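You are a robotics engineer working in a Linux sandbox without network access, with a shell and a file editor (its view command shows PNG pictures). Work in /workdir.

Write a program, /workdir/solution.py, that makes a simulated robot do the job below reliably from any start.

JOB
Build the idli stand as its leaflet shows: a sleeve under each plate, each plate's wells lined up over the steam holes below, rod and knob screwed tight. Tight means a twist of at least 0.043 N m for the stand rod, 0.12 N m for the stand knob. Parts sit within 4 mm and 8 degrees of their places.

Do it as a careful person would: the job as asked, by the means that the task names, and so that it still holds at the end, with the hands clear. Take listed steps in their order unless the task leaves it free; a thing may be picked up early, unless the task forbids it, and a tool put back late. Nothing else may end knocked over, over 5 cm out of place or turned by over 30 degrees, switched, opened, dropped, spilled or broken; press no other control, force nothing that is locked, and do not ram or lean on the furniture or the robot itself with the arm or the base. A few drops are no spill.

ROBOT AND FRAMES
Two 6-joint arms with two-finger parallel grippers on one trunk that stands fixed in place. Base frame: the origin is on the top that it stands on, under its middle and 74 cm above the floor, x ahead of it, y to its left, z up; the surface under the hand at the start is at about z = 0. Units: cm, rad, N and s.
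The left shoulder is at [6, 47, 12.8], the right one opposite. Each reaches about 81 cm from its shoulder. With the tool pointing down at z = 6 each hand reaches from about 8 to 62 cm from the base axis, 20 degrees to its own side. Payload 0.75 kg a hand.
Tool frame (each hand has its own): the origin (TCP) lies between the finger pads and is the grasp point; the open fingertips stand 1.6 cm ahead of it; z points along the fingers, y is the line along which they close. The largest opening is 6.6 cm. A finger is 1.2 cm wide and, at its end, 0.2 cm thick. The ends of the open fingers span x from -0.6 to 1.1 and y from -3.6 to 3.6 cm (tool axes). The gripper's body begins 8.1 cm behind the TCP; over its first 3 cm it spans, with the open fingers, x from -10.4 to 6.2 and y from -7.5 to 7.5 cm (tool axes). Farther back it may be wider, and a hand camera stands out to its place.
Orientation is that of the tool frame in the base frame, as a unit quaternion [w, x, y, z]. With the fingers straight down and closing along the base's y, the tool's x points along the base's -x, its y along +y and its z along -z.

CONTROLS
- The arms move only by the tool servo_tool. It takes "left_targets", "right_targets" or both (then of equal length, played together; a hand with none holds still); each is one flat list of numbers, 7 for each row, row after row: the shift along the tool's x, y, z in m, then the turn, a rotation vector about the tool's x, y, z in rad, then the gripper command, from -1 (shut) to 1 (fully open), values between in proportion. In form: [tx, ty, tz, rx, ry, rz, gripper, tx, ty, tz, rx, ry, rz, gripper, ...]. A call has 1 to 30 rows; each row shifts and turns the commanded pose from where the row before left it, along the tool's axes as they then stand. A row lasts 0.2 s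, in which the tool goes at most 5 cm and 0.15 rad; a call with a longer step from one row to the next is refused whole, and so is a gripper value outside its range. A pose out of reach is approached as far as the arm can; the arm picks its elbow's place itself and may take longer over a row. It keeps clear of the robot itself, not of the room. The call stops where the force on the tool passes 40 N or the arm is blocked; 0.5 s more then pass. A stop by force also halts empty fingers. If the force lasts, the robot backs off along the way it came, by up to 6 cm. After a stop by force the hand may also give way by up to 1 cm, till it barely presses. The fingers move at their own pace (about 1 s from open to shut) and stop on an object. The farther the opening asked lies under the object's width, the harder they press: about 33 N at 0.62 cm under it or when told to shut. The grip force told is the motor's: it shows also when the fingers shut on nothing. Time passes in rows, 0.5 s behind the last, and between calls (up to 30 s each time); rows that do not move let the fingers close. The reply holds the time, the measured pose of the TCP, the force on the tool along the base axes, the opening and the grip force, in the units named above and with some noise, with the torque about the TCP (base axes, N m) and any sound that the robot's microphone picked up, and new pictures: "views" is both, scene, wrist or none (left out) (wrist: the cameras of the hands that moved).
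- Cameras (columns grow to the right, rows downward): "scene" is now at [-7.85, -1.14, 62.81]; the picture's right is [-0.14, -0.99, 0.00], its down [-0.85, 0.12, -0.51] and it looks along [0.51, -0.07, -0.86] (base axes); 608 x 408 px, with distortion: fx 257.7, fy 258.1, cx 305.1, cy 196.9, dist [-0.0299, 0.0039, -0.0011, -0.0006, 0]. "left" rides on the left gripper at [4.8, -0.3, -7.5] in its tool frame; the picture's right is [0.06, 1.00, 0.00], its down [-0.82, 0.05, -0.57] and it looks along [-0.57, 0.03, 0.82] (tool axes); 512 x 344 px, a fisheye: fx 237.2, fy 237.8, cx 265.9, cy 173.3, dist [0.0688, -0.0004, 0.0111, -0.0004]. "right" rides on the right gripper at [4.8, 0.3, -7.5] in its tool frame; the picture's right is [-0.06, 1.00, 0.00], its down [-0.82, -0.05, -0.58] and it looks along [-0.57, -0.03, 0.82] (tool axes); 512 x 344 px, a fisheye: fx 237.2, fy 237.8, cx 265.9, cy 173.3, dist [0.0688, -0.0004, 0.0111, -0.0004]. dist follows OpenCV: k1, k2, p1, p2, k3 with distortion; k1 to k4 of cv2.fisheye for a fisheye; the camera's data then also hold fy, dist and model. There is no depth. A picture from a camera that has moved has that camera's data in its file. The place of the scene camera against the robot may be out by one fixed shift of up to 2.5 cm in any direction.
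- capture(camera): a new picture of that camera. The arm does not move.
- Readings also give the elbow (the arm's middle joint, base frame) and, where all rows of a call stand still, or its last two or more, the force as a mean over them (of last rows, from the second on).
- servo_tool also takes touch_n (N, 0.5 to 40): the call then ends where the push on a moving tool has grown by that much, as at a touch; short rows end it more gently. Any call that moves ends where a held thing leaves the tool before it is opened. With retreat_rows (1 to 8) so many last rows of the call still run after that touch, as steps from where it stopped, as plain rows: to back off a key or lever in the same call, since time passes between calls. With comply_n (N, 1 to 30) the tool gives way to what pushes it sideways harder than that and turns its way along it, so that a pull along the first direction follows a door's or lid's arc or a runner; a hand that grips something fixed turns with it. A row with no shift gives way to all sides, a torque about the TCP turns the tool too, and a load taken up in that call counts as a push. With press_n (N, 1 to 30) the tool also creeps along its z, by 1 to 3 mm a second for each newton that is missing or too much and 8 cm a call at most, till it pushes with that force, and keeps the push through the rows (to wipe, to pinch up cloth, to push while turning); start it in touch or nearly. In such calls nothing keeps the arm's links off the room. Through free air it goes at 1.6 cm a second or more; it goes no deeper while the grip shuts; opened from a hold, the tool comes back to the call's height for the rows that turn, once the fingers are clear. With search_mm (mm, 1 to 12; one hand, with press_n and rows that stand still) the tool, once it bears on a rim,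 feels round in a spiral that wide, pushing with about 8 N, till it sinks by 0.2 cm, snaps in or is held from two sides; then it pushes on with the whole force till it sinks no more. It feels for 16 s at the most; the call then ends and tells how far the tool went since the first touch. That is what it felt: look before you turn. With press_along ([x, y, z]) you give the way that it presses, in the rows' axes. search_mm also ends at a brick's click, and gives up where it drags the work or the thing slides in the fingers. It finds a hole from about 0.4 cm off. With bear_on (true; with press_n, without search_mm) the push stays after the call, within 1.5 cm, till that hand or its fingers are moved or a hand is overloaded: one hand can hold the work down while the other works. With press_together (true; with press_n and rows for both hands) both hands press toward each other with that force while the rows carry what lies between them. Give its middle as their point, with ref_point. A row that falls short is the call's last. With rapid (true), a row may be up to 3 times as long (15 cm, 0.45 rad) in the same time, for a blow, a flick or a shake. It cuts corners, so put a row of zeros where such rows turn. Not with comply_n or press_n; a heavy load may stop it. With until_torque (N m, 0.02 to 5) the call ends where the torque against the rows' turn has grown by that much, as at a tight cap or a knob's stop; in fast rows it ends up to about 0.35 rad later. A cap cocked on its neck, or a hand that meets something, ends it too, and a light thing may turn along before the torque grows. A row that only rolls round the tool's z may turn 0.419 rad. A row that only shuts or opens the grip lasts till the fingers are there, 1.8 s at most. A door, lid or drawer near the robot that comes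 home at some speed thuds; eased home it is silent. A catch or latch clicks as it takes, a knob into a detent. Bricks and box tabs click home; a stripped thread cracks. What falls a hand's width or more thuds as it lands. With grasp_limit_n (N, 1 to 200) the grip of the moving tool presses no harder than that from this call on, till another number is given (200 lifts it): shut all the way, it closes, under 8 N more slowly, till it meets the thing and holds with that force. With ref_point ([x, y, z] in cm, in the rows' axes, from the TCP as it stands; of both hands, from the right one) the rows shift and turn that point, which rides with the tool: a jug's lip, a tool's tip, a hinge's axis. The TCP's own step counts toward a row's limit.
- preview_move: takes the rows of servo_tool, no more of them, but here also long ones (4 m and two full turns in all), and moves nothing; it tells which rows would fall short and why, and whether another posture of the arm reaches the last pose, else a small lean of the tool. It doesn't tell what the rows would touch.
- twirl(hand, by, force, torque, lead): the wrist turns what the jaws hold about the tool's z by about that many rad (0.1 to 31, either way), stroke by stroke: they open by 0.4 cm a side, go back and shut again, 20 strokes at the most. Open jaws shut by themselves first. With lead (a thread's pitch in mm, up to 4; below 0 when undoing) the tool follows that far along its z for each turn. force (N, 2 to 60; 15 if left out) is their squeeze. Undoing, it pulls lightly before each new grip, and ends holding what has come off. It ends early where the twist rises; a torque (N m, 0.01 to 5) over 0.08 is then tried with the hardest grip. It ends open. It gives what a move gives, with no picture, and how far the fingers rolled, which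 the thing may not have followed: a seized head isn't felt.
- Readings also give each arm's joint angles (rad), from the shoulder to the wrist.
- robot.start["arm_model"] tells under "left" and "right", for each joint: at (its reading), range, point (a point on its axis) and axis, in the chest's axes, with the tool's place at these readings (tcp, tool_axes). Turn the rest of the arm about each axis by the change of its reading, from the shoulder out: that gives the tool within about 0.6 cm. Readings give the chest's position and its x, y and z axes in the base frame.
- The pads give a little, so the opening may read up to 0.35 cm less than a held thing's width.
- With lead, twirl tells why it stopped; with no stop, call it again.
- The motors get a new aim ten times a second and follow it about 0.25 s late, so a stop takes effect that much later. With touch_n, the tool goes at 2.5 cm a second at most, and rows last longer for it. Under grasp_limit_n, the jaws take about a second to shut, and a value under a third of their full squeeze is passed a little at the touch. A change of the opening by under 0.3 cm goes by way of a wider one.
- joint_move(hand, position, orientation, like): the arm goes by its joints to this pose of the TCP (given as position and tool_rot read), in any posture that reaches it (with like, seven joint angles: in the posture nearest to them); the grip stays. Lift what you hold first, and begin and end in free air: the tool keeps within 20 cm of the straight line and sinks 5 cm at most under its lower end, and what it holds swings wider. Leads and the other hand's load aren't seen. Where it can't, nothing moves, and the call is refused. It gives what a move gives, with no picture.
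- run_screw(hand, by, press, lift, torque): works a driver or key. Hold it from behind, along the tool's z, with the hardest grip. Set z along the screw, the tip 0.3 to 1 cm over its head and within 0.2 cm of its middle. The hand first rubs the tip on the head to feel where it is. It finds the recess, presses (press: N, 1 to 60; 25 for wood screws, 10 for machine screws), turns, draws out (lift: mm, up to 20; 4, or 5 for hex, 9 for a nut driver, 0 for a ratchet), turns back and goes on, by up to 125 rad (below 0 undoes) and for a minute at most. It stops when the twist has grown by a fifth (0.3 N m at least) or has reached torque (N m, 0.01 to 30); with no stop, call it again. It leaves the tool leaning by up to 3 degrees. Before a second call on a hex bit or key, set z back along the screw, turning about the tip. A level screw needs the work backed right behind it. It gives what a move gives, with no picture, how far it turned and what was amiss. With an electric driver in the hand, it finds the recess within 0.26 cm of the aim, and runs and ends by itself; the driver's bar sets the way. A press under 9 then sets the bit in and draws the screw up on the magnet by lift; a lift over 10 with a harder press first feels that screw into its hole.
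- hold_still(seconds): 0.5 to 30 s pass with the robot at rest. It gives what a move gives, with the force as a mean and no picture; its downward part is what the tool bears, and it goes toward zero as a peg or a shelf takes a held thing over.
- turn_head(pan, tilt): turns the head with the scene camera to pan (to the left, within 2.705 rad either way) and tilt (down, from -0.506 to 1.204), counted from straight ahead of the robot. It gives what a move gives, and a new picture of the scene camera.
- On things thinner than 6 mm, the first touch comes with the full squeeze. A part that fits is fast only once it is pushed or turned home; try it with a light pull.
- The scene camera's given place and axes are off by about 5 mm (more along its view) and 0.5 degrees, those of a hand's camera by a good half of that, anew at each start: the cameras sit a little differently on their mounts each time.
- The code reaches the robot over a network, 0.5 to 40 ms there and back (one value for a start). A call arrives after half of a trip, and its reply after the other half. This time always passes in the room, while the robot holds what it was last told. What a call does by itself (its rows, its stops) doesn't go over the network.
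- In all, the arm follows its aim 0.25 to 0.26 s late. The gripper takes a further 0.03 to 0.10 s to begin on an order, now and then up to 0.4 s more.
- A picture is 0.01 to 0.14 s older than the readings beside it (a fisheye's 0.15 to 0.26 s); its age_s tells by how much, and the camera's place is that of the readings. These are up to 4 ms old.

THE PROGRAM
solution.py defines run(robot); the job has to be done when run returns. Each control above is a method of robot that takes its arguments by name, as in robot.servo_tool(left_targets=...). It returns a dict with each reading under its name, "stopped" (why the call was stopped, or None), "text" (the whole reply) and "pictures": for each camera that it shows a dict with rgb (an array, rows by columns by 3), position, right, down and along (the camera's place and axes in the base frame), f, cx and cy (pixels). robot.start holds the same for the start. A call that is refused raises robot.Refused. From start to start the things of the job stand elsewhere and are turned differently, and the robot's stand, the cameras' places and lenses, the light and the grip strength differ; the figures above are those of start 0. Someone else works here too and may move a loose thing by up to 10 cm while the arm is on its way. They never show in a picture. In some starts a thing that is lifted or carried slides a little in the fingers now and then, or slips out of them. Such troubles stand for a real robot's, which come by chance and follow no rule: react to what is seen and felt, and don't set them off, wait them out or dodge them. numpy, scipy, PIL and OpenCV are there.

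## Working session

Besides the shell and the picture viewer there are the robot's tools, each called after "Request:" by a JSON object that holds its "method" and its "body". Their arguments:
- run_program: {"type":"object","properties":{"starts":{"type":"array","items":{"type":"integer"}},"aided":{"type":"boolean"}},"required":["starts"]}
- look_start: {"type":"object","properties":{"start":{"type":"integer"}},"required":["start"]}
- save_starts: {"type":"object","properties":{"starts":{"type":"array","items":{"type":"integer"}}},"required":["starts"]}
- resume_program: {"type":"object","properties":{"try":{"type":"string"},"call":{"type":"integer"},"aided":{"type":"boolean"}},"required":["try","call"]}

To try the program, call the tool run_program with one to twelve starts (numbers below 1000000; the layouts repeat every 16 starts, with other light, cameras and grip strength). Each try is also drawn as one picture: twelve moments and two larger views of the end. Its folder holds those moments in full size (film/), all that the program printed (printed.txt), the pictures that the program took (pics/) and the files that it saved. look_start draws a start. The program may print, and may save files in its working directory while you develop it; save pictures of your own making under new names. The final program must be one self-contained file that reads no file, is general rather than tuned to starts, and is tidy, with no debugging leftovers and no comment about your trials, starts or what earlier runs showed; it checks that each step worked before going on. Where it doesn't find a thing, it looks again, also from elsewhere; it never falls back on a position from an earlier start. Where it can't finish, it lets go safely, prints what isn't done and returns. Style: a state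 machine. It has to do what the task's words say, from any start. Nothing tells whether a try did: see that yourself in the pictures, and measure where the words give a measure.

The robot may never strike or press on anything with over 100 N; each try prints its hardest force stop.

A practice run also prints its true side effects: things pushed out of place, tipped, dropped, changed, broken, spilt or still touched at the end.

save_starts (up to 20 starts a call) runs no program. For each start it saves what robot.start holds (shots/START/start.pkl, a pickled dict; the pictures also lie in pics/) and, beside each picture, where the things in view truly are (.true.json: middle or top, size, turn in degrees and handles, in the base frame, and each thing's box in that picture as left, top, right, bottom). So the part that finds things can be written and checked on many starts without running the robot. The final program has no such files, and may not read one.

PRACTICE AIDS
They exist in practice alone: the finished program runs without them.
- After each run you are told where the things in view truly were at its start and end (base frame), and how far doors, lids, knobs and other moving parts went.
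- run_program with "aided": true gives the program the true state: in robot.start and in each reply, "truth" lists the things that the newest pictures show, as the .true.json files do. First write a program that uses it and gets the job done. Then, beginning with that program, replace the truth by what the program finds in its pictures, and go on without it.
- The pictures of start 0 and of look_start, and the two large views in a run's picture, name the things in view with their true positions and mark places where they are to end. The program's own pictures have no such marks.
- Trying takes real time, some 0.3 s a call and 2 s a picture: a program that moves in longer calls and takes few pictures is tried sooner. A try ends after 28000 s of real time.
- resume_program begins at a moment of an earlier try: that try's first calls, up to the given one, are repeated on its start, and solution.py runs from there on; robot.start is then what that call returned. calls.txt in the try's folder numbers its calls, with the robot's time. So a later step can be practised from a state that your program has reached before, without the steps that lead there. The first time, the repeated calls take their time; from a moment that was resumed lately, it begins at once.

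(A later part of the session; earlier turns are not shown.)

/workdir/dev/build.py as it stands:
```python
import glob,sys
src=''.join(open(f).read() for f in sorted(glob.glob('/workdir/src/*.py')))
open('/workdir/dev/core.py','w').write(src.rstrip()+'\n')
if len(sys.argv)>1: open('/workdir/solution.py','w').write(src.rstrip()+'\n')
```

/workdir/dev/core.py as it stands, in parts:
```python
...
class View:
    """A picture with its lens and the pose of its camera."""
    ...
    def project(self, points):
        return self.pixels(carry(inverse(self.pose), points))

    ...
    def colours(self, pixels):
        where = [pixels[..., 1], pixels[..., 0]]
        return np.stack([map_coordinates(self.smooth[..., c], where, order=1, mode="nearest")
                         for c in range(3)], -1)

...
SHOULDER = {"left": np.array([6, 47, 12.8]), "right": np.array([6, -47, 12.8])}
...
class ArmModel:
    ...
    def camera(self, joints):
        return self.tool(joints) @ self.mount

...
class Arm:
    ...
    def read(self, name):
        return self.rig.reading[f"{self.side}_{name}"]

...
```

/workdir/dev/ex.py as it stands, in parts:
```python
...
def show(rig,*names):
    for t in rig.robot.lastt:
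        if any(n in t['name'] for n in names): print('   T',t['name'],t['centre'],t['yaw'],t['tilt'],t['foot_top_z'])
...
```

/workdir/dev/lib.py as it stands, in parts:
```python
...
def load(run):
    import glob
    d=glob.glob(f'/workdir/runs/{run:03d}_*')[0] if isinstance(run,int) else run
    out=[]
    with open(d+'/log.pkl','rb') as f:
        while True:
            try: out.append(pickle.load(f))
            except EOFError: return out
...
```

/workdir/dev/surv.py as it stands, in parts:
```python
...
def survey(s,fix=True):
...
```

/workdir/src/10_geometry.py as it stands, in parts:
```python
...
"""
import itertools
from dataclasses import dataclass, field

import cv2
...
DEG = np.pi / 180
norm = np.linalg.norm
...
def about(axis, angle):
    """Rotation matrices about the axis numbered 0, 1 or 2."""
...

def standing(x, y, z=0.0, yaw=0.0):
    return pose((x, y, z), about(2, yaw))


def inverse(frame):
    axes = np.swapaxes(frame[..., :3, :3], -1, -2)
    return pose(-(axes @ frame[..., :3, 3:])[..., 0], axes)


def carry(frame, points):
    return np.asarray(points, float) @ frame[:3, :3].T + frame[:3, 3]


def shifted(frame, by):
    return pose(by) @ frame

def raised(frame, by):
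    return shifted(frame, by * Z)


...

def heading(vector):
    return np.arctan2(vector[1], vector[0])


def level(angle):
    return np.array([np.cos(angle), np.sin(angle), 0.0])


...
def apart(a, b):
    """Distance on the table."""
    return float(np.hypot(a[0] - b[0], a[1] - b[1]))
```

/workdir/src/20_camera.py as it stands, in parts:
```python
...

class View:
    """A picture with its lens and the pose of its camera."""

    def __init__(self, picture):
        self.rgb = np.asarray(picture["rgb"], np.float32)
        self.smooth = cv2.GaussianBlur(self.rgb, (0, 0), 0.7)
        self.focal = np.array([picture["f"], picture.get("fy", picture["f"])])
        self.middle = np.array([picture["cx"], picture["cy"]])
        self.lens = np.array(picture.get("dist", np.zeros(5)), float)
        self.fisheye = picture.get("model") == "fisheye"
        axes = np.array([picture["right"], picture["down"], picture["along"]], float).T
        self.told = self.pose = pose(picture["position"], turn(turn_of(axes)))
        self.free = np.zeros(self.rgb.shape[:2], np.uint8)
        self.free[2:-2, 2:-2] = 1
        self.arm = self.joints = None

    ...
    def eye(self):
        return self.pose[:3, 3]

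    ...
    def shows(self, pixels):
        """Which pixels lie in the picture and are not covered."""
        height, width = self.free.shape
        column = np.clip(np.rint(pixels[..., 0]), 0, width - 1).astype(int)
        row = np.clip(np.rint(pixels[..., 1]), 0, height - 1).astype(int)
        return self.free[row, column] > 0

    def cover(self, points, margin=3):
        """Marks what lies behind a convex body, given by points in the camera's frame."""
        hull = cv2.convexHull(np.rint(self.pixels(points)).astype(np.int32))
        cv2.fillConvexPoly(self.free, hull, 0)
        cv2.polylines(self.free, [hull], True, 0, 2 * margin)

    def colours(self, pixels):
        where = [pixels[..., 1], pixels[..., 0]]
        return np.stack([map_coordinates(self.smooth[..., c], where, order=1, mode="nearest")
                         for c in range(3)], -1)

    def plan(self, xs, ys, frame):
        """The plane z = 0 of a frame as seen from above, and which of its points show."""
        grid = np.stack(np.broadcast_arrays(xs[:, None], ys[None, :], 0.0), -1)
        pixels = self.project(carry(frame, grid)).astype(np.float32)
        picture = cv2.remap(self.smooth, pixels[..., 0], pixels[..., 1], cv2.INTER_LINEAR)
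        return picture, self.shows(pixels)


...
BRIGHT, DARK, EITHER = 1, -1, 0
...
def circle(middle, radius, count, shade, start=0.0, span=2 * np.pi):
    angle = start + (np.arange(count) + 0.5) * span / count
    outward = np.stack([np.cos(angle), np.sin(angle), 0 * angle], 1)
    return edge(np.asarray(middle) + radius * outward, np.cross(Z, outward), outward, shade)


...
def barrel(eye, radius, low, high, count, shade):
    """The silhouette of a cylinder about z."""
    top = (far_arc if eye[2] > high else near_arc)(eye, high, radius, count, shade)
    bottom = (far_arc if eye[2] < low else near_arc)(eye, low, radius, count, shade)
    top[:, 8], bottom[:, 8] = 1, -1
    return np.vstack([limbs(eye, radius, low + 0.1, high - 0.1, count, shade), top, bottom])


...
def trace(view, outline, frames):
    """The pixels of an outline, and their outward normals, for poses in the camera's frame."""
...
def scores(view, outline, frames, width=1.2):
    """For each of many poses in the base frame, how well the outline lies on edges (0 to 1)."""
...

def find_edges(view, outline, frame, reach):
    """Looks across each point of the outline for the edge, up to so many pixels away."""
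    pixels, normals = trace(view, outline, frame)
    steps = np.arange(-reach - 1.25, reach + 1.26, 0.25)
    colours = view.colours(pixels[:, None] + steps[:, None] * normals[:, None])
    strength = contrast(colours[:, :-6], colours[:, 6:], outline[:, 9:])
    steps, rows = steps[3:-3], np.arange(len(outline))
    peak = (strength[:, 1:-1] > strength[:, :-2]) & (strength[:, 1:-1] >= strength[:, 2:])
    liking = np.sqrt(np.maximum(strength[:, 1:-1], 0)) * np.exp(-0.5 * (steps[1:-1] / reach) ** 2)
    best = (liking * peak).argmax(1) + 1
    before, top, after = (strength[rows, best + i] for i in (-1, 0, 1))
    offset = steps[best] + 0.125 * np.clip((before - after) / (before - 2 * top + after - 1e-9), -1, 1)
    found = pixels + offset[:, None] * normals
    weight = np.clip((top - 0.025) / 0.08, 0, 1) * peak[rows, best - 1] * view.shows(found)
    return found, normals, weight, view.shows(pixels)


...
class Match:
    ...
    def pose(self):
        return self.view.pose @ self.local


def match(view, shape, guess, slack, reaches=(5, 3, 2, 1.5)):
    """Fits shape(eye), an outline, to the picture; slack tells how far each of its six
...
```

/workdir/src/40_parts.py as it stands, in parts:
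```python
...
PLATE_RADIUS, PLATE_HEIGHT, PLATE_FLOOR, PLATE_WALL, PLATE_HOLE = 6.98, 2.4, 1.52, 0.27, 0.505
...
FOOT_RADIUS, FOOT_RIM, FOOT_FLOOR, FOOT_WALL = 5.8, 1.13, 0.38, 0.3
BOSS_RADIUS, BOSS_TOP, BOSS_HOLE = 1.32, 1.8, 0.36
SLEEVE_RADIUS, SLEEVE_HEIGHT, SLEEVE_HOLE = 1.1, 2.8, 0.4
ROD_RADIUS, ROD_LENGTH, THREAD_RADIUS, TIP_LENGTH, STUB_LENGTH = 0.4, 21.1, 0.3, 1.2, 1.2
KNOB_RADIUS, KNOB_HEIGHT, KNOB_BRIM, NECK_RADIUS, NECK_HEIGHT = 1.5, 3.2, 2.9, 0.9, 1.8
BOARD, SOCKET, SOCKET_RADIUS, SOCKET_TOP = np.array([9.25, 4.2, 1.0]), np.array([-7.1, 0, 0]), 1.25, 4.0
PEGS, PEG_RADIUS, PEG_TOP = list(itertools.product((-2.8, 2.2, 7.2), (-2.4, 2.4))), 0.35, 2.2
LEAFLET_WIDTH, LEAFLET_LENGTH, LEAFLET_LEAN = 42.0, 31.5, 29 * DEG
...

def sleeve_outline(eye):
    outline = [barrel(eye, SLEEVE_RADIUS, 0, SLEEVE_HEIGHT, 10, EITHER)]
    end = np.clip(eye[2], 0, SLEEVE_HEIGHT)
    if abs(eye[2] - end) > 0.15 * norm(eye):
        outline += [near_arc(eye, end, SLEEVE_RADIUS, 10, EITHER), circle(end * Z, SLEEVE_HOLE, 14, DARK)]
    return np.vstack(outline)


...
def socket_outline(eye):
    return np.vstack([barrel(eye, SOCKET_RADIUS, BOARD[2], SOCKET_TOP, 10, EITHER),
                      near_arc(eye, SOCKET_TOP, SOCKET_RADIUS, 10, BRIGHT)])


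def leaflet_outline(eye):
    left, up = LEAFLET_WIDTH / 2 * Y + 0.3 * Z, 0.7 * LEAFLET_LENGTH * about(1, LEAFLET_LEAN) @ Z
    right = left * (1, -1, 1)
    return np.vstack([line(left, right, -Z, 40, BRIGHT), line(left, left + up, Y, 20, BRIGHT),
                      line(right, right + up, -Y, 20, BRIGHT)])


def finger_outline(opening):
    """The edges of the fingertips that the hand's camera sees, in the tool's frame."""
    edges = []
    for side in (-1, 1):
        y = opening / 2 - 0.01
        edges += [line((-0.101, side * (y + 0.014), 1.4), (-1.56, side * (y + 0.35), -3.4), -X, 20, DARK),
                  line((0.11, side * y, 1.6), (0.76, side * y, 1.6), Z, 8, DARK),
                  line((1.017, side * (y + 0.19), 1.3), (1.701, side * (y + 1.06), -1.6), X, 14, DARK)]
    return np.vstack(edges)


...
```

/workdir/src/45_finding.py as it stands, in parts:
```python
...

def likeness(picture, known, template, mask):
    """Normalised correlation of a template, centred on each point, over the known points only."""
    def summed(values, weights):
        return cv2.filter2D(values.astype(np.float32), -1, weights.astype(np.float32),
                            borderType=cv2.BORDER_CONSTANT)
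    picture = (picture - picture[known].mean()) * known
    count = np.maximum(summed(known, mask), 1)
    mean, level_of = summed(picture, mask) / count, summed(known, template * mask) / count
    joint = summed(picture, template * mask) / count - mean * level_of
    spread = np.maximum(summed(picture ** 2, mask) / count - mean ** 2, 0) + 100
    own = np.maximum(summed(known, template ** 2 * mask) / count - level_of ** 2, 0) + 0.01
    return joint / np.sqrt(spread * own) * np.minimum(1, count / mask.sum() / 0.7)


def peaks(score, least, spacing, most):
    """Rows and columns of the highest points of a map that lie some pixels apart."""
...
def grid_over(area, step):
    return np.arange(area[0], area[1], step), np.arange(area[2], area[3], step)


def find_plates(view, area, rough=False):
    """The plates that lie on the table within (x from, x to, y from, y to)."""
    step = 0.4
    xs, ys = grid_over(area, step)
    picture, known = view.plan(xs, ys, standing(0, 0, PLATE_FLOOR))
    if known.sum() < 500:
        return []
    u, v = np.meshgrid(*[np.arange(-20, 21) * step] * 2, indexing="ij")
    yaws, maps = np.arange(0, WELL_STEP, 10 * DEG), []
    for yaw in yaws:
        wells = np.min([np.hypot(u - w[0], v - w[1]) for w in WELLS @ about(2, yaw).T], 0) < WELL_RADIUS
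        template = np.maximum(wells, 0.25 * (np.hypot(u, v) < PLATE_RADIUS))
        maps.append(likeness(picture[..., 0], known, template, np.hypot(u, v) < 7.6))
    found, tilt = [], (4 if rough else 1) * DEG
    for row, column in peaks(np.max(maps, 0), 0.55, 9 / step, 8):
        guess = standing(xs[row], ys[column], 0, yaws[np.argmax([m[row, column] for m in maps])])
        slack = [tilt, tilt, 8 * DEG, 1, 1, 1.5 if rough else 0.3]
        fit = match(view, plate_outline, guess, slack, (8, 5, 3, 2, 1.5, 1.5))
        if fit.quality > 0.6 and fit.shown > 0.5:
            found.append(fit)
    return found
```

View /workdir/pics/m.png

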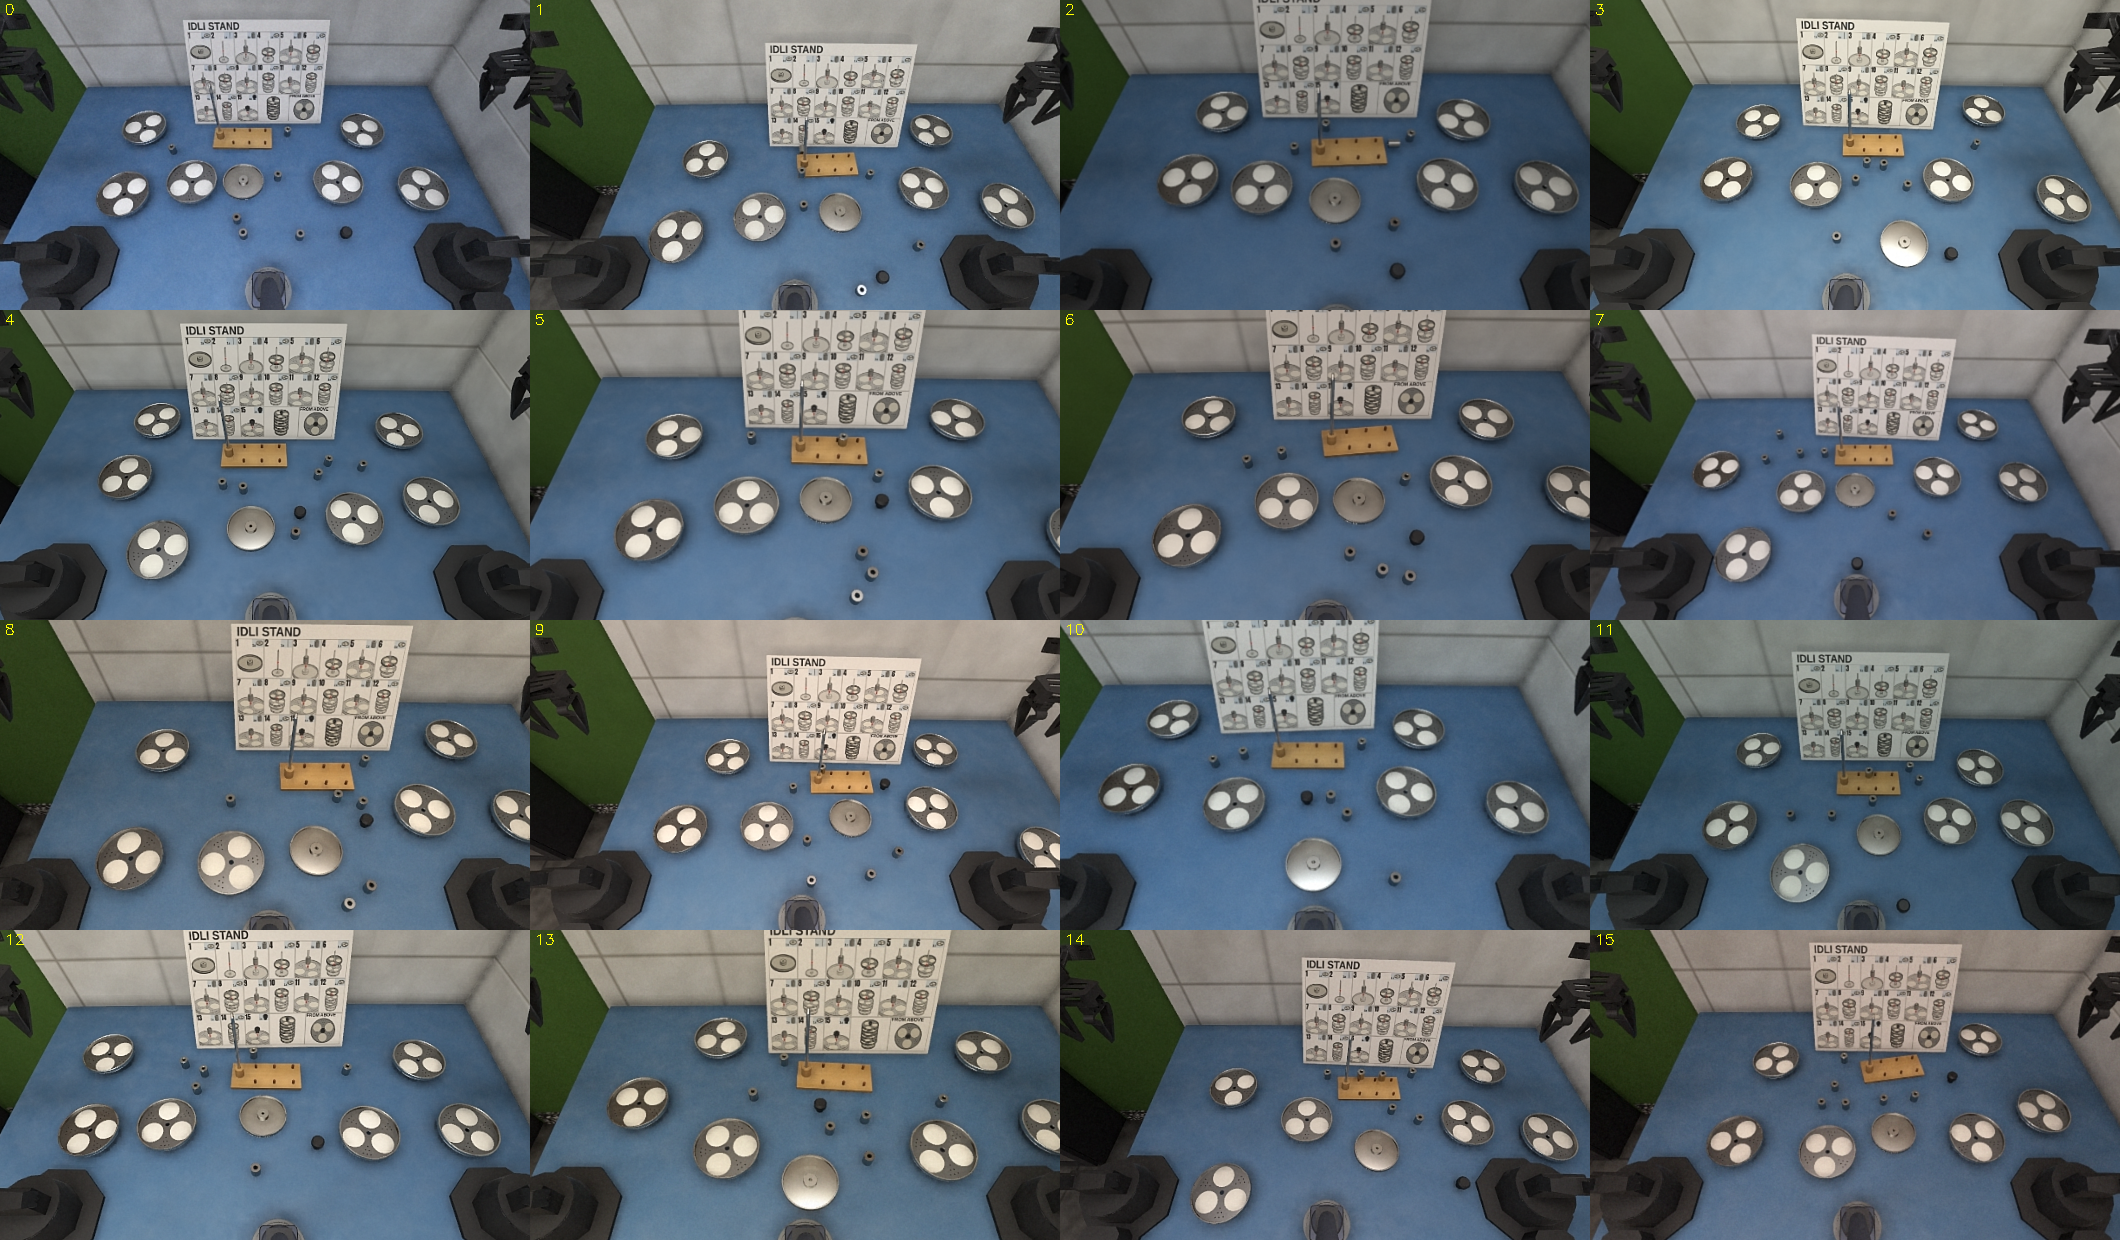

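```bash
cd /workdir && export OMP_NUM_THREADS=1 && cat > dev/t1.py <<'E'
from surv import *
def U(c): return np.log((c[...,2]+12)/(c[...,0]+12))
ims=[]
for s in range(16):
    r,v,T=survey(s); u=U(v.smooth)
    at=lambda p:U(v.colours(v.project(np.array(p,float).reshape(-1,3))))
    br=lambda p:v.colours(v.project(np.array(p,float).reshape(-1,3))).mean(-1)
    c=lambda n:[t['centre'] for t in T if t['name']==n]
    tb=u[u>.3]
    print(s,'table',np.percentile(tb,[10,50,90]),'sl',at(c('spacer sleeve')),'kn',at(c('stand knob')),'br',br(c('spacer sleeve')).min().round(),br(c('stand knob')).round(),np.median(v.smooth[u>.3].mean(-1)).round(),'wood',at(np.array(c('sleeve holder'))-[0,0,1]))
    if s in (1,9,11,14): ims.append(np.clip(128+u[60:330,120:520]*140,0,255).astype(np.uint8))
    st=pickle.load(open(f'/workdir/shots/{s}/start.pkl','rb'))
    print('     hand',*[np.percentile((lambda u:u[u>.25])(U(View(st['pictures'][h]).smooth)),[10,50,90]) for h in ('left','right')])
cv2.imwrite('/workdir/pics/m.png',cv2.resize(np.vstack([np.hstack(ims[:2]),np.hstack(ims[2:])]),None,fx=1.6,fy=1.6,interpolation=cv2.INTER_NEAREST))
E
cd dev && python3 t1.py
```

```text
0 table [0.51 0.57 0.62] sl [0.14 0.01 0.3  0.08 0.21 0.08] kn [0.08] br 82.0 [56.] 111.0 wood [-0.56]
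     hand [0.46 0.52 0.57] [0.53 0.61 0.66]
1 table [0.42 0.48 0.52] sl [ 0.04  0.12 -0.01 -0.06 -0.08  0.08] kn [0.01] br 90.0 [67.] 111.0 wood [-0.64]
     hand [0.34 0.38 0.43] [0.4  0.45 0.5 ]
2 table [0.46 0.51 0.55] sl [ 0.12 -0.04  0.15 -0.02 -0.02  0.11] kn [0.02] br 64.0 [47.] 83.0 wood [-0.61]
     hand [0.44 0.51 0.55] [0.38 0.44 0.48]
3 table [0.38 0.44 0.48] sl [-0.05  0.19 -0.03  0.06  0.05 -0.02] kn [-0.05] br 89.0 [70.] 121.0 wood [-0.67]
     hand [0.34 0.4  0.45] [0.42 0.48 0.53]
4 table [0.43 0.48 0.52] sl [-0.08  0.01  0.17  0.08  0.08  0.19] kn [-0.] br 74.0 [51.] 102.0 wood [-0.65]
     hand [0.36 0.41 0.45] [0.39 0.43 0.47]
5 table [0.41 0.46 0.49] sl [ 0.05 -0.06 -0.34 -0.11  0.12 -0.03] kn [-0.03] br 93.0 [54.] 110.0 wood [-0.68]
     hand [0.39 0.45 0.49] [0.34 0.39 0.44]
6 table [0.4  0.44 0.48] sl [ 0.04  0.05 -0.08  0.05 -0.07 -0.07] kn [-0.05] br 80.0 [46.] 94.0 wood [-0.69]
     hand [0.37 0.41 0.46] [0.39 0.44 0.48]
7 table [0.44 0.49 0.52] sl [ 0.17 -0.05 -0.03  0.12  0.22  0.14] kn [0.01] br 74.0 [68.] 99.0 wood [-0.63]
     hand [0.42 0.47 0.52] [0.44 0.5  0.54]
8 table [0.34 0.38 0.42] sl [-0.11 -0.11 -0.03  0.08 -0.01  0.01] kn [-0.09] br 90.0 [55.] 107.0 wood [-0.76]
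     hand [0.35 0.4  0.45] [0.32 0.37 0.41]
9 table [0.34 0.39 0.43] sl [-0.15 -0.09 -0.09 -0.21 -0.06 -0.02] kn [-0.07] br 99.0 [62.] 121.0 wood [-0.73]
     hand [0.34 0.42 0.47] [0.33 0.37 0.42]
10 table [0.49 0.55 0.59] sl [0.17 0.01 0.04 0.22 0.21 0.03] kn [0.07] br 79.0 [48.] 102.0 wood [-0.58]
     hand [0.43 0.48 0.53] [0.45 0.51 0.56]
11 table [0.48 0.53 0.57] sl [ 0.07  0.06 -0.26  0.12  0.17  0.16] kn [0.04] br 70.0 [57.] 85.0 wood [-0.58]
     hand [0.37 0.42 0.47] [0.41 0.46 0.51]
12 table [0.38 0.43 0.48] sl [ 0.16  0.06  0.04  0.1   0.07 -0.1 ] kn [-0.06] br 79.0 [56.] 113.0 wood [-0.69]
     hand [0.36 0.41 0.46] [0.39 0.45 0.49]
13 table [0.34 0.38 0.42] sl [ 0.03  0.06 -0.02 -0.13 -0.04 -0.17] kn [-0.09] br 80.0 [51.] 107.0 wood [-0.74]
     hand [0.25 0.27 0.31] [0.32 0.37 0.42]
14 table [0.37 0.42 0.45] sl [-0.39  0.07 -0.31  0.02  0.13  0.01] kn [-0.04] br 84.0 [50.] 99.0 wood [-0.71]
     hand [0.34 0.39 0.43] [0.35 0.39 0.43]
15 table [0.34 0.38 0.42] sl [-0.03  0.02 -0.01  0.    0.02 -0.05] kn [-0.06] br 82.0 [52.] 92.0 wood [-0.76]
     hand [0.31 0.35 0.39] [0.29 0.33 0.36]
```

View /workdir/pics/m.png

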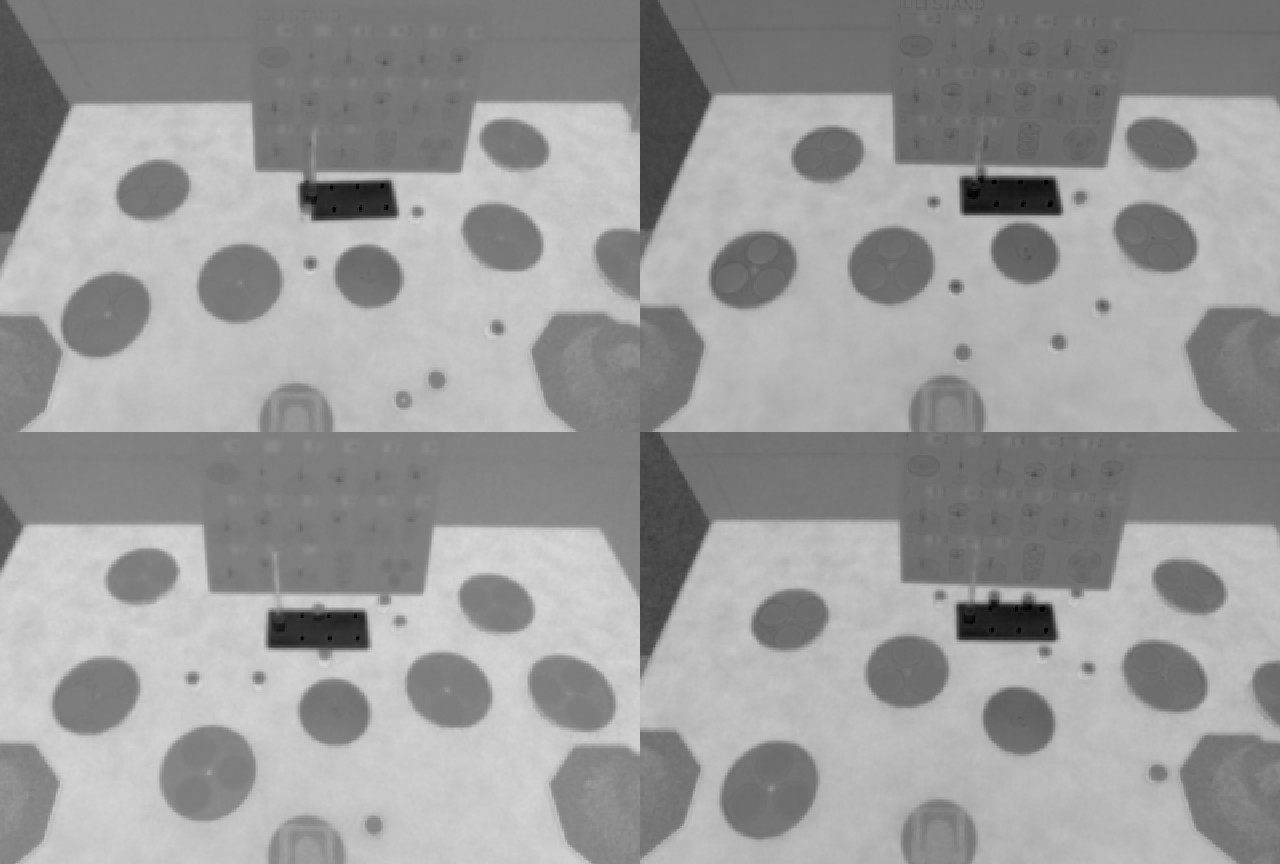

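```bash
cd /workdir && python3 - <<'E'
import re
p='src/10_geometry.py'; s=open(p).read()
s=s.replace("import itertools\nfrom dataclasses import dataclass, field\n","import copy\nimport itertools\nfrom dataclasses import dataclass\n")
s=s.replace('''def standing(x, y, z=0.0, yaw=0.0):
    return pose((x, y, z), about(2, yaw))
''','''def standing(x, y, z=0.0, yaw=0.0):
    return pose(np.stack(np.broadcast_arrays(x, y, z), -1), about(2, yaw))
''')
s=s.replace('''def carry(frame, points):
    return np.asarray(points, float) @ frame[:3, :3].T + frame[:3, 3]
''','''def carry(frame, points):
    """Points as they lie when their frame has this pose."""
    points = np.asarray(points, float)
    place = frame[..., :3, 3] if points.ndim == 1 or frame.ndim == 2 else frame[..., None, :3, 3]
    return points @ np.swapaxes(frame[..., :3, :3], -1, -2) + place
''')
s=s.replace('''def heading(vector):
    return np.arctan2(vector[1], vector[0])
''','''def heading(vector):
    return np.arctan2(vector[..., 1], vector[..., 0])
''')
s=s.replace('''def level(angle):
    return np.array([np.cos(angle), np.sin(angle), 0.0])
''','''def level(angle):
    return about(2, angle)[..., 0]
''')
open(p,'w').write(s)
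p='src/20_camera.py'; s=open(p).read()
s=s.replace('''        self.focal = np.array''','''        tint = np.log((self.smooth[..., 2] + 12) / (self.smooth[..., 0] + 12))
        tint -= np.median(np.r_[tint[tint > 0.22], np.full(3000, 0.45)])
        self.blue, self.wood = np.interp(tint, [-0.36, -0.1], [0, 1]), np.interp(tint, [-1.0, -0.68], [1, 0])
        self.grey = 1 - self.blue - self.wood
        self.focal = np.array''')
s=s.replace('''    def colours(self, pixels):
        where = [pixels[..., 1], pixels[..., 0]]
        return np.stack([map_coordinates(self.smooth[..., c], where, order=1, mode="nearest")
                         for c in range(3)], -1)

    def plan(self, xs, ys, frame):
        """The plane z = 0 of a frame as seen from above, and which of its points show."""
        grid = np.stack(np.broadcast_arrays(xs[:, None], ys[None, :], 0.0), -1)
        pixels = self.project(carry(frame, grid)).astype(np.float32)
        picture = cv2.remap(self.smooth, pixels[..., 0], pixels[..., 1], cv2.INTER_LINEAR)
        return picture, self.shows(pixels)
''','''    def without(self, things):
        """The same view with what these things take up left out."""
        view = copy.copy(self)
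        view.free = self.free.copy()
        for thing in things:
            for solid in thing.body:
                points = carry(inverse(self.pose) @ thing.pose, surface(solid))
                points = points[points[:, 2] > 0.25 * norm(points, axis=1)]
                if len(points):
                    view.cover(points, 1)
        return view

    def colours(self, pixels):
        return np.stack([sample(self.smooth[..., c], pixels) for c in range(3)], -1)

    def plan(self, layer, xs, ys, height):
        """A layer of the picture as seen from above a level plane, and which of its points show."""
        pixels = self.project(np.stack(np.broadcast_arrays(xs[:, None], ys[None, :], height), -1))
        return sample(layer, pixels), self.shows(pixels)


def sample(layer, pixels):
    return map_coordinates(layer, [pixels[..., 1], pixels[..., 0]], order=1, mode="nearest")
''')
s=s.replace('''class View:
    """A picture with its lens and the pose of its camera."""''','''class View:
    """A picture with its lens and the pose of its camera.  Its layers blue, wood and grey tell
    how much each pixel looks like the table, like the holder and like metal, plastic or paper."""''')
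s=s.replace('''def find_edges(view''','''def fills(view, outline, frames, width=0.25):
    """For each of many poses, how well grey fills a silhouette and ends at its edge (up to 1)."""
    local = inverse(view.pose) @ frames
    pixels, normals = trace(view, outline, local)
    normals = normals * np.maximum(width * view.focal[0] / norm(local[..., :3, 3], axis=-1), 1.2)[..., None, None]
    inner = (pixels + pixels.mean(-2, keepdims=True)) / 2
    step = (sample(view.grey, inner) + sample(view.grey, pixels - normals)) / 2 - sample(view.grey, pixels + normals)
    shown = view.shows(pixels + normals) & view.shows(inner)
    return (step * shown).sum(-1) / np.maximum(shown.sum(-1), 0.7 * len(outline))


def find_edges(view''')
open(p,'w').write(s)
E
cat > src/42_things.py <<'E'


# A solid is an upright box whose sides are pushed out by a radius: middle (3), half size (3), radius.

def cylinder(radius, low, high, x=0.0, y=0.0):
    return [x, y, (low + high) / 2, 0, 0, (high - low) / 2, radius]


def box(low, high):
    return [*(np.add(low, high) / 2), *(np.subtract(high, low) / 2), 0]


def surface(solid):
    """Points whose hull is the solid."""
    core = np.array(list(itertools.product(np.linspace(-1, 1, 7), repeat=3))) * solid[3:6]
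    ring = solid[6] * level(np.arange(16 if solid[6] else 1) * np.pi / 8)
    return (np.unique(core, axis=0)[:, None] + ring + solid[:3]).reshape(-1, 3)


BODIES = {
    "plate": [cylinder(PLATE_RADIUS, 0, PLATE_HEIGHT)],
    "sleeve": [cylinder(SLEEVE_RADIUS, 0, SLEEVE_HEIGHT)],
    "knob": [cylinder(KNOB_RADIUS, 0, KNOB_HEIGHT)],
    "foot": [cylinder(FOOT_RADIUS, 0, FOOT_RIM), cylinder(BOSS_RADIUS, 0, BOSS_TOP)],
    "rod": [cylinder(ROD_RADIUS, 0, ROD_LENGTH)],
    "holder": [box(BOARD * (-1, -1, 0), BOARD), cylinder(SOCKET_RADIUS, 0, SOCKET_TOP, *SOCKET[:2])]
              + [cylinder(PEG_RADIUS, 0, PEG_TOP, *peg) for peg in PEGS],
    "leaflet": [box((0, -LEAFLET_WIDTH / 2, 0), (6, LEAFLET_WIDTH / 2, LEAFLET_LENGTH))],
    "wall": [box((0, -200, -20), (40, 200, 200))],
    "mast": [cylinder(5.1, 0, 3.4), cylinder(4.4, 0, 6.5), cylinder(3.6, 0, 11)]
            + [cylinder(3.2, 10 * i, 10 * i + 10, 0.8 - 1.6 * i) for i in range(1, 7)],
    "pedestal": [cylinder(11, 0, 7), cylinder(7, 0, 19)],
}


@dataclass(eq=False)
class Thing:
    kind: str
    pose: np.ndarray
    close: bool = False      # whether a hand's camera has seen it from near by
    failures: int = 0

    @property
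    def body(self):
        return np.array(BODIES[self.kind])

    @property
    def middle(self):
        return carry(self.pose, self.body[0, :3])

    @property
    def upright(self):
        return self.pose[2, 2] > 0.9
E
python3 - <<'E'
p='/workdir/src/45_finding.py'; s=open(p).read()
s=s.replace("picture, known = view.plan(xs, ys, standing(0, 0, PLATE_FLOOR))","picture, known = view.plan(view.smooth[..., 0], xs, ys, PLATE_FLOOR)").replace("likeness(picture[..., 0], known","likeness(picture, known")
s+='''

def around(place, reach):
    return place[0] - reach, place[0] + reach, place[1] - reach, place[1] + reach


def grey_spots(view, area, step, shape, height, least, spacing):
    """Places on the table where grey fills the silhouette of an upright round thing."""
    xs, ys = grid_over(area, step)
    grey, known = view.plan(view.grey, xs, ys, height)
    rows, columns = np.nonzero(known & (grey > 0.4))
    if not len(rows):
        return []
    places = np.stack([xs[rows], ys[columns], np.zeros(len(rows))], 1)
    frames, score = pose(places, about(2, heading(view.eye - places))), np.zeros(grey.shape)
    score[rows, columns] = fills(view, shape(np.array([20.0, 0, 20])), frames)
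    return [np.array([xs[row], ys[column], 0]) for row, column in peaks(score, least, spacing / step, 12)]


def find_foot(view, area):
    for place in grey_spots(view, area, 0.5, foot_silhouette, FOOT_RIM, 0.3, 6):
        fit = match(view, foot_outline, pose(place), [0.3 * DEG] * 3 + [0.6, 0.6, 0.2])
        if fit.quality > 0.4 and fills(view, foot_silhouette(X), fit.pose) > 0.55:
            return fit
    return None


def support(holder, place):
    """The height of what a thing at this place rests on."""
    return BOARD[2] * bool(holder and (abs(carry(inverse(holder.pose), place)[:2]) < BOARD[:2] + 0.1).all())


def identify(view, clear, place, holder):
    """Which small part best explains a grey spot, as its kind, its match and a mark up to 1."""
    lying = pose((-SLEEVE_HEIGHT / 2, 0, SLEEVE_RADIUS), about(1, np.pi / 2))
    cases = [("sleeve", np.eye(4)), ("knob", np.eye(4))]
    cases += [("sleeve", standing(0, 0, 0, yaw) @ lying) for yaw in np.arange(0, np.pi, 30 * DEG)]
    steps = np.arange(-5, 6) * 0.25
    shifts = np.array([(i, j, 0) for i in steps for j in steps]) + place
    shifts[:, 2] = [support(holder, shift) for shift in shifts]
    ranked = []
    for kind, rest in cases:
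        frames = pose(shifts) @ rest
        score = fills(clear, SILHOUETTES[kind](carry(inverse(pose(place) @ rest), view.eye)), frames)
        ranked.append((score.max(), kind, frames[score.argmax()]))
    results = []
    for _, kind, guess in sorted(ranked, key=lambda case: -case[0])[:4] + ranked[:2]:
        upright = guess[2, 2] > 0.5
        slack = [0.3 * DEG] * 3 + [0.4, 0.4, 0.15] if upright else [15 * DEG, 0.3 * DEG, 0.3 * DEG, 0.15, 0.4, 0.4]
        reach = np.clip(0.4 * view.focal[0] / norm(view.eye - place), 1.5, 6)
        fit = match(view, OUTLINES[kind], guess, slack, (reach, (reach + 1.5) / 2, 1.5))
        filled = fills(clear, SILHOUETTES[kind](inverse(fit.local)[:3, 3]), fit.pose)
        results.append((kind, fit, filled))
    return results


def find_small_parts(view, area, others, holder):
    """Sleeves and knobs that lie between the other things."""
    clear = view.without(others)
    return [identify(view, clear, place, holder)
            for place in grey_spots(clear, area, 0.35, sleeve_silhouette, 1.6, 0.2, 2.2)]


def find_holder(view, area):
    xs, ys = grid_over(area, 0.4)
    wood, known = view.plan(view.wood, xs, ys, BOARD[2])
    count, labels, stats, _ = cv2.connectedComponentsWithStats(((wood > 0.5) & known).astype(np.uint8))
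    if count < 2:
        return None
    rows, columns = np.nonzero(labels == 1 + stats[1:, cv2.CC_STAT_AREA].argmax())
    points = np.stack([xs[rows], ys[columns]], 1)
    yaw = heading(np.linalg.eigh(np.cov(points.T))[1][:, 1])
    fit = match(view, board_outline, standing(*points.mean(0), 0, yaw), [0.1 * DEG, 0.1 * DEG, 5 * DEG, 1, 1, 0.1])
    ends = [fit.pose @ standing(0, 0, 0, spin) for spin in (0, np.pi)]
    sockets = [end @ pose(SOCKET) for end in ends]
    marks = [scores(view, socket_outline(carry(inverse(socket), view.eye)), socket) for socket in sockets]
    return Thing("holder", ends[int(np.argmax(marks))]) if fit.quality > 0.4 else None


def find_leaflet(view, area):
    xs, ys = grid_over(area, 1.0)
    guesses = standing(xs[:, None, None], ys[:, None], 0, np.arange(-12, 13, 3) * DEG).reshape(-1, 4, 4)
    guess = guesses[scores(view, leaflet_outline(X)[::2], guesses, 2.5).argmax()]
    fit = match(view, leaflet_outline, guess, [0.1 * DEG, 1 * DEG, 3 * DEG, 1, 1, 0.1])
    return Thing("leaflet", fit.pose @ pose(axes=about(1, LEAFLET_LEAN))) if fit.quality > 0.4 else None


def find_table(view):
    """The table's area, from the mast to its far edges."""
    xs, ys = grid_over((-8, 100, -100, 100), 0.5)
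    blue, known = view.plan(view.blue, xs, ys, 0.0)
    top = cv2.morphologyEx(((blue > 0.5) & known).astype(np.uint8), cv2.MORPH_OPEN, np.ones((5, 5))) > 0
    rows, columns = xs[top.sum(1) > 30], ys[top.sum(0) > 30]
    return (xs[0], rows.max(), columns.min(), columns.max()) if len(rows) and len(columns) else None
'''
open(p,'w').write(s)
p='/workdir/src/40_parts.py'; s=open(p).read()
s=s.replace('''def sleeve_outline(eye):
    outline = [barrel(eye, SLEEVE_RADIUS, 0, SLEEVE_HEIGHT, 10, EITHER)]
''','''def foot_silhouette(eye):
    return circle(0.8 * FOOT_RIM * Z, FOOT_RADIUS + 0.1, 32, EITHER)


def sleeve_silhouette(eye):
    return barrel(eye, SLEEVE_RADIUS, 0, SLEEVE_HEIGHT, 10, EITHER)


def sleeve_outline(eye):
    outline = [sleeve_silhouette(eye)]
''')
s=s.replace('''def finger_outline(opening):''','''OUTLINES = {"plate": plate_outline, "sleeve": sleeve_outline, "knob": knob_outline, "foot": foot_outline}
SILHOUETTES = {"sleeve": sleeve_silhouette, "knob": knob_outline}


def finger_outline(opening):''')
open(p,'w').write(s)
E
python3 dev/build.py && cat > dev/t1.py <<'E'
from surv import *
import time
FIX=[Thing('mast',np.eye(4))]+[Thing('pedestal',standing(*s[:2])) for s in SHOULDER.values()]
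for s in range(16):
    r,v,T=survey(s); c=lambda n:[t for t in T if t['name']==n]; t1=time.time()
    area=find_table(v); H=find_holder(v,area); th=c('sleeve holder')[0]
    Lf=find_leaflet(v,(H.middle[0],H.middle[0]+16,H.middle[1]-14,H.middle[1]+14))
    P=[Thing('plate',p.pose) for p in find_plates(v,area)]
    F=find_foot(v.without(P+FIX+[Lf]),area); tf=c('idli stand foot')[0]
    print(s,np.array(area),'H',H.pose[:2,3]-th['centre'][:2],round(heading(H.pose[:,0])/DEG-th['yaw'],1),'L',Lf.pose[:3,3],round(heading(Lf.pose[:,0])/DEG,1),'F',F and (F.pose[:2,3]-tf['centre'][:2],round(F.quality,2)),len(P))
    rod=Thing('rod',raised(H.pose@pose(SOCKET),1))
    S=find_small_parts(v,area,P+FIX+[Lf,Thing('foot',F.pose),rod],H); sm=c('spacer sleeve')+c('stand knob'); hit=set(); o=[]
    for res in S:
        k,f,fl=max(res,key=lambda x:x[2]); m=Thing(k,f.pose).middle; i=min(range(len(sm)),key=lambda i:apart(sm[i]['centre'],m)); d=apart(sm[i]['centre'],m)
        if d<1.5: hit.add(i)
        o.append(f"{sm[i]['name'][7] if d<1.5 else 'FALSE'+str(m[:2].round())}{'_' if sm[i]['tilt']>45 else ''}>{k[0]}{'' if f.pose[2,2]>.5 else '_'} {fl:.2f} q{f.quality:.1f} d{d:.1f}")
    print('    ',' | '.join(o),'MISSED',[sm[i]['centre'] for i in range(len(sm)) if i not in hit],round(time.time()-t1,1))
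E
cd dev && OMP_NUM_THREADS=1 python3 t1.py
```

```text
0 [ -8.   72.5 -62.5  68.5] H [-0.06  0.03] 0.0 L [52.68  2.52  0.02] -0.2 F None 6Traceback (most recent call last):
  File "/workdir/dev/t1.py", line 12, in <module>
    S=find_small_parts(v,area,P+FIX+[Lf,Thing('foot',F.pose),rod],H); sm=c('spacer sleeve')+c('stand knob'); hit=set(); o=[]
                                                     ^^^^^^
AttributeError: 'NoneType' object has no attribute 'pose'
```

```bash
cd /workdir/dev && cat > t2.py <<'E'
from surv import *
FIX=[Thing('mast',np.eye(4))]+[Thing('pedestal',standing(*s[:2])) for s in SHOULDER.values()]
for s in range(16):
    r,v,T=survey(s); c=lambda n:[t for t in T if t['name']==n]
    area=find_table(v); P=[Thing('plate',p.pose) for p in find_plates(v,area)]; w=v.without(P+FIX); tf=c('idli stand foot')[0]['centre']
    for place in grey_spots(w, area, 0.5, foot_silhouette, FOOT_RIM, 0.3, 6):
        fit = match(w, foot_outline, pose(place), [0.3 * DEG] * 3 + [0.6, 0.6, 0.2])
        print(s,place[:2]-tf[:2],fit.pose[:3,3]-[*tf[:2],0],round(fit.quality,2),fills(w, foot_silhouette(X), fit.pose).round(2))
E
OMP_NUM_THREADS=1 python3 t2.py
```

```text
1 [0.3 0. ] [ 0.04  0.02 -0.  ] 0.68 0.88
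1 [28.3 17. ] [28.56 17.18  0.03] 0.35 0.33
2 [1.9 2.1] [ 1.87  2.27 -0.  ] 0.02 0.38
2 [29.4 14.6] [29.4  14.58 -0.  ] 0.22 0.3
```

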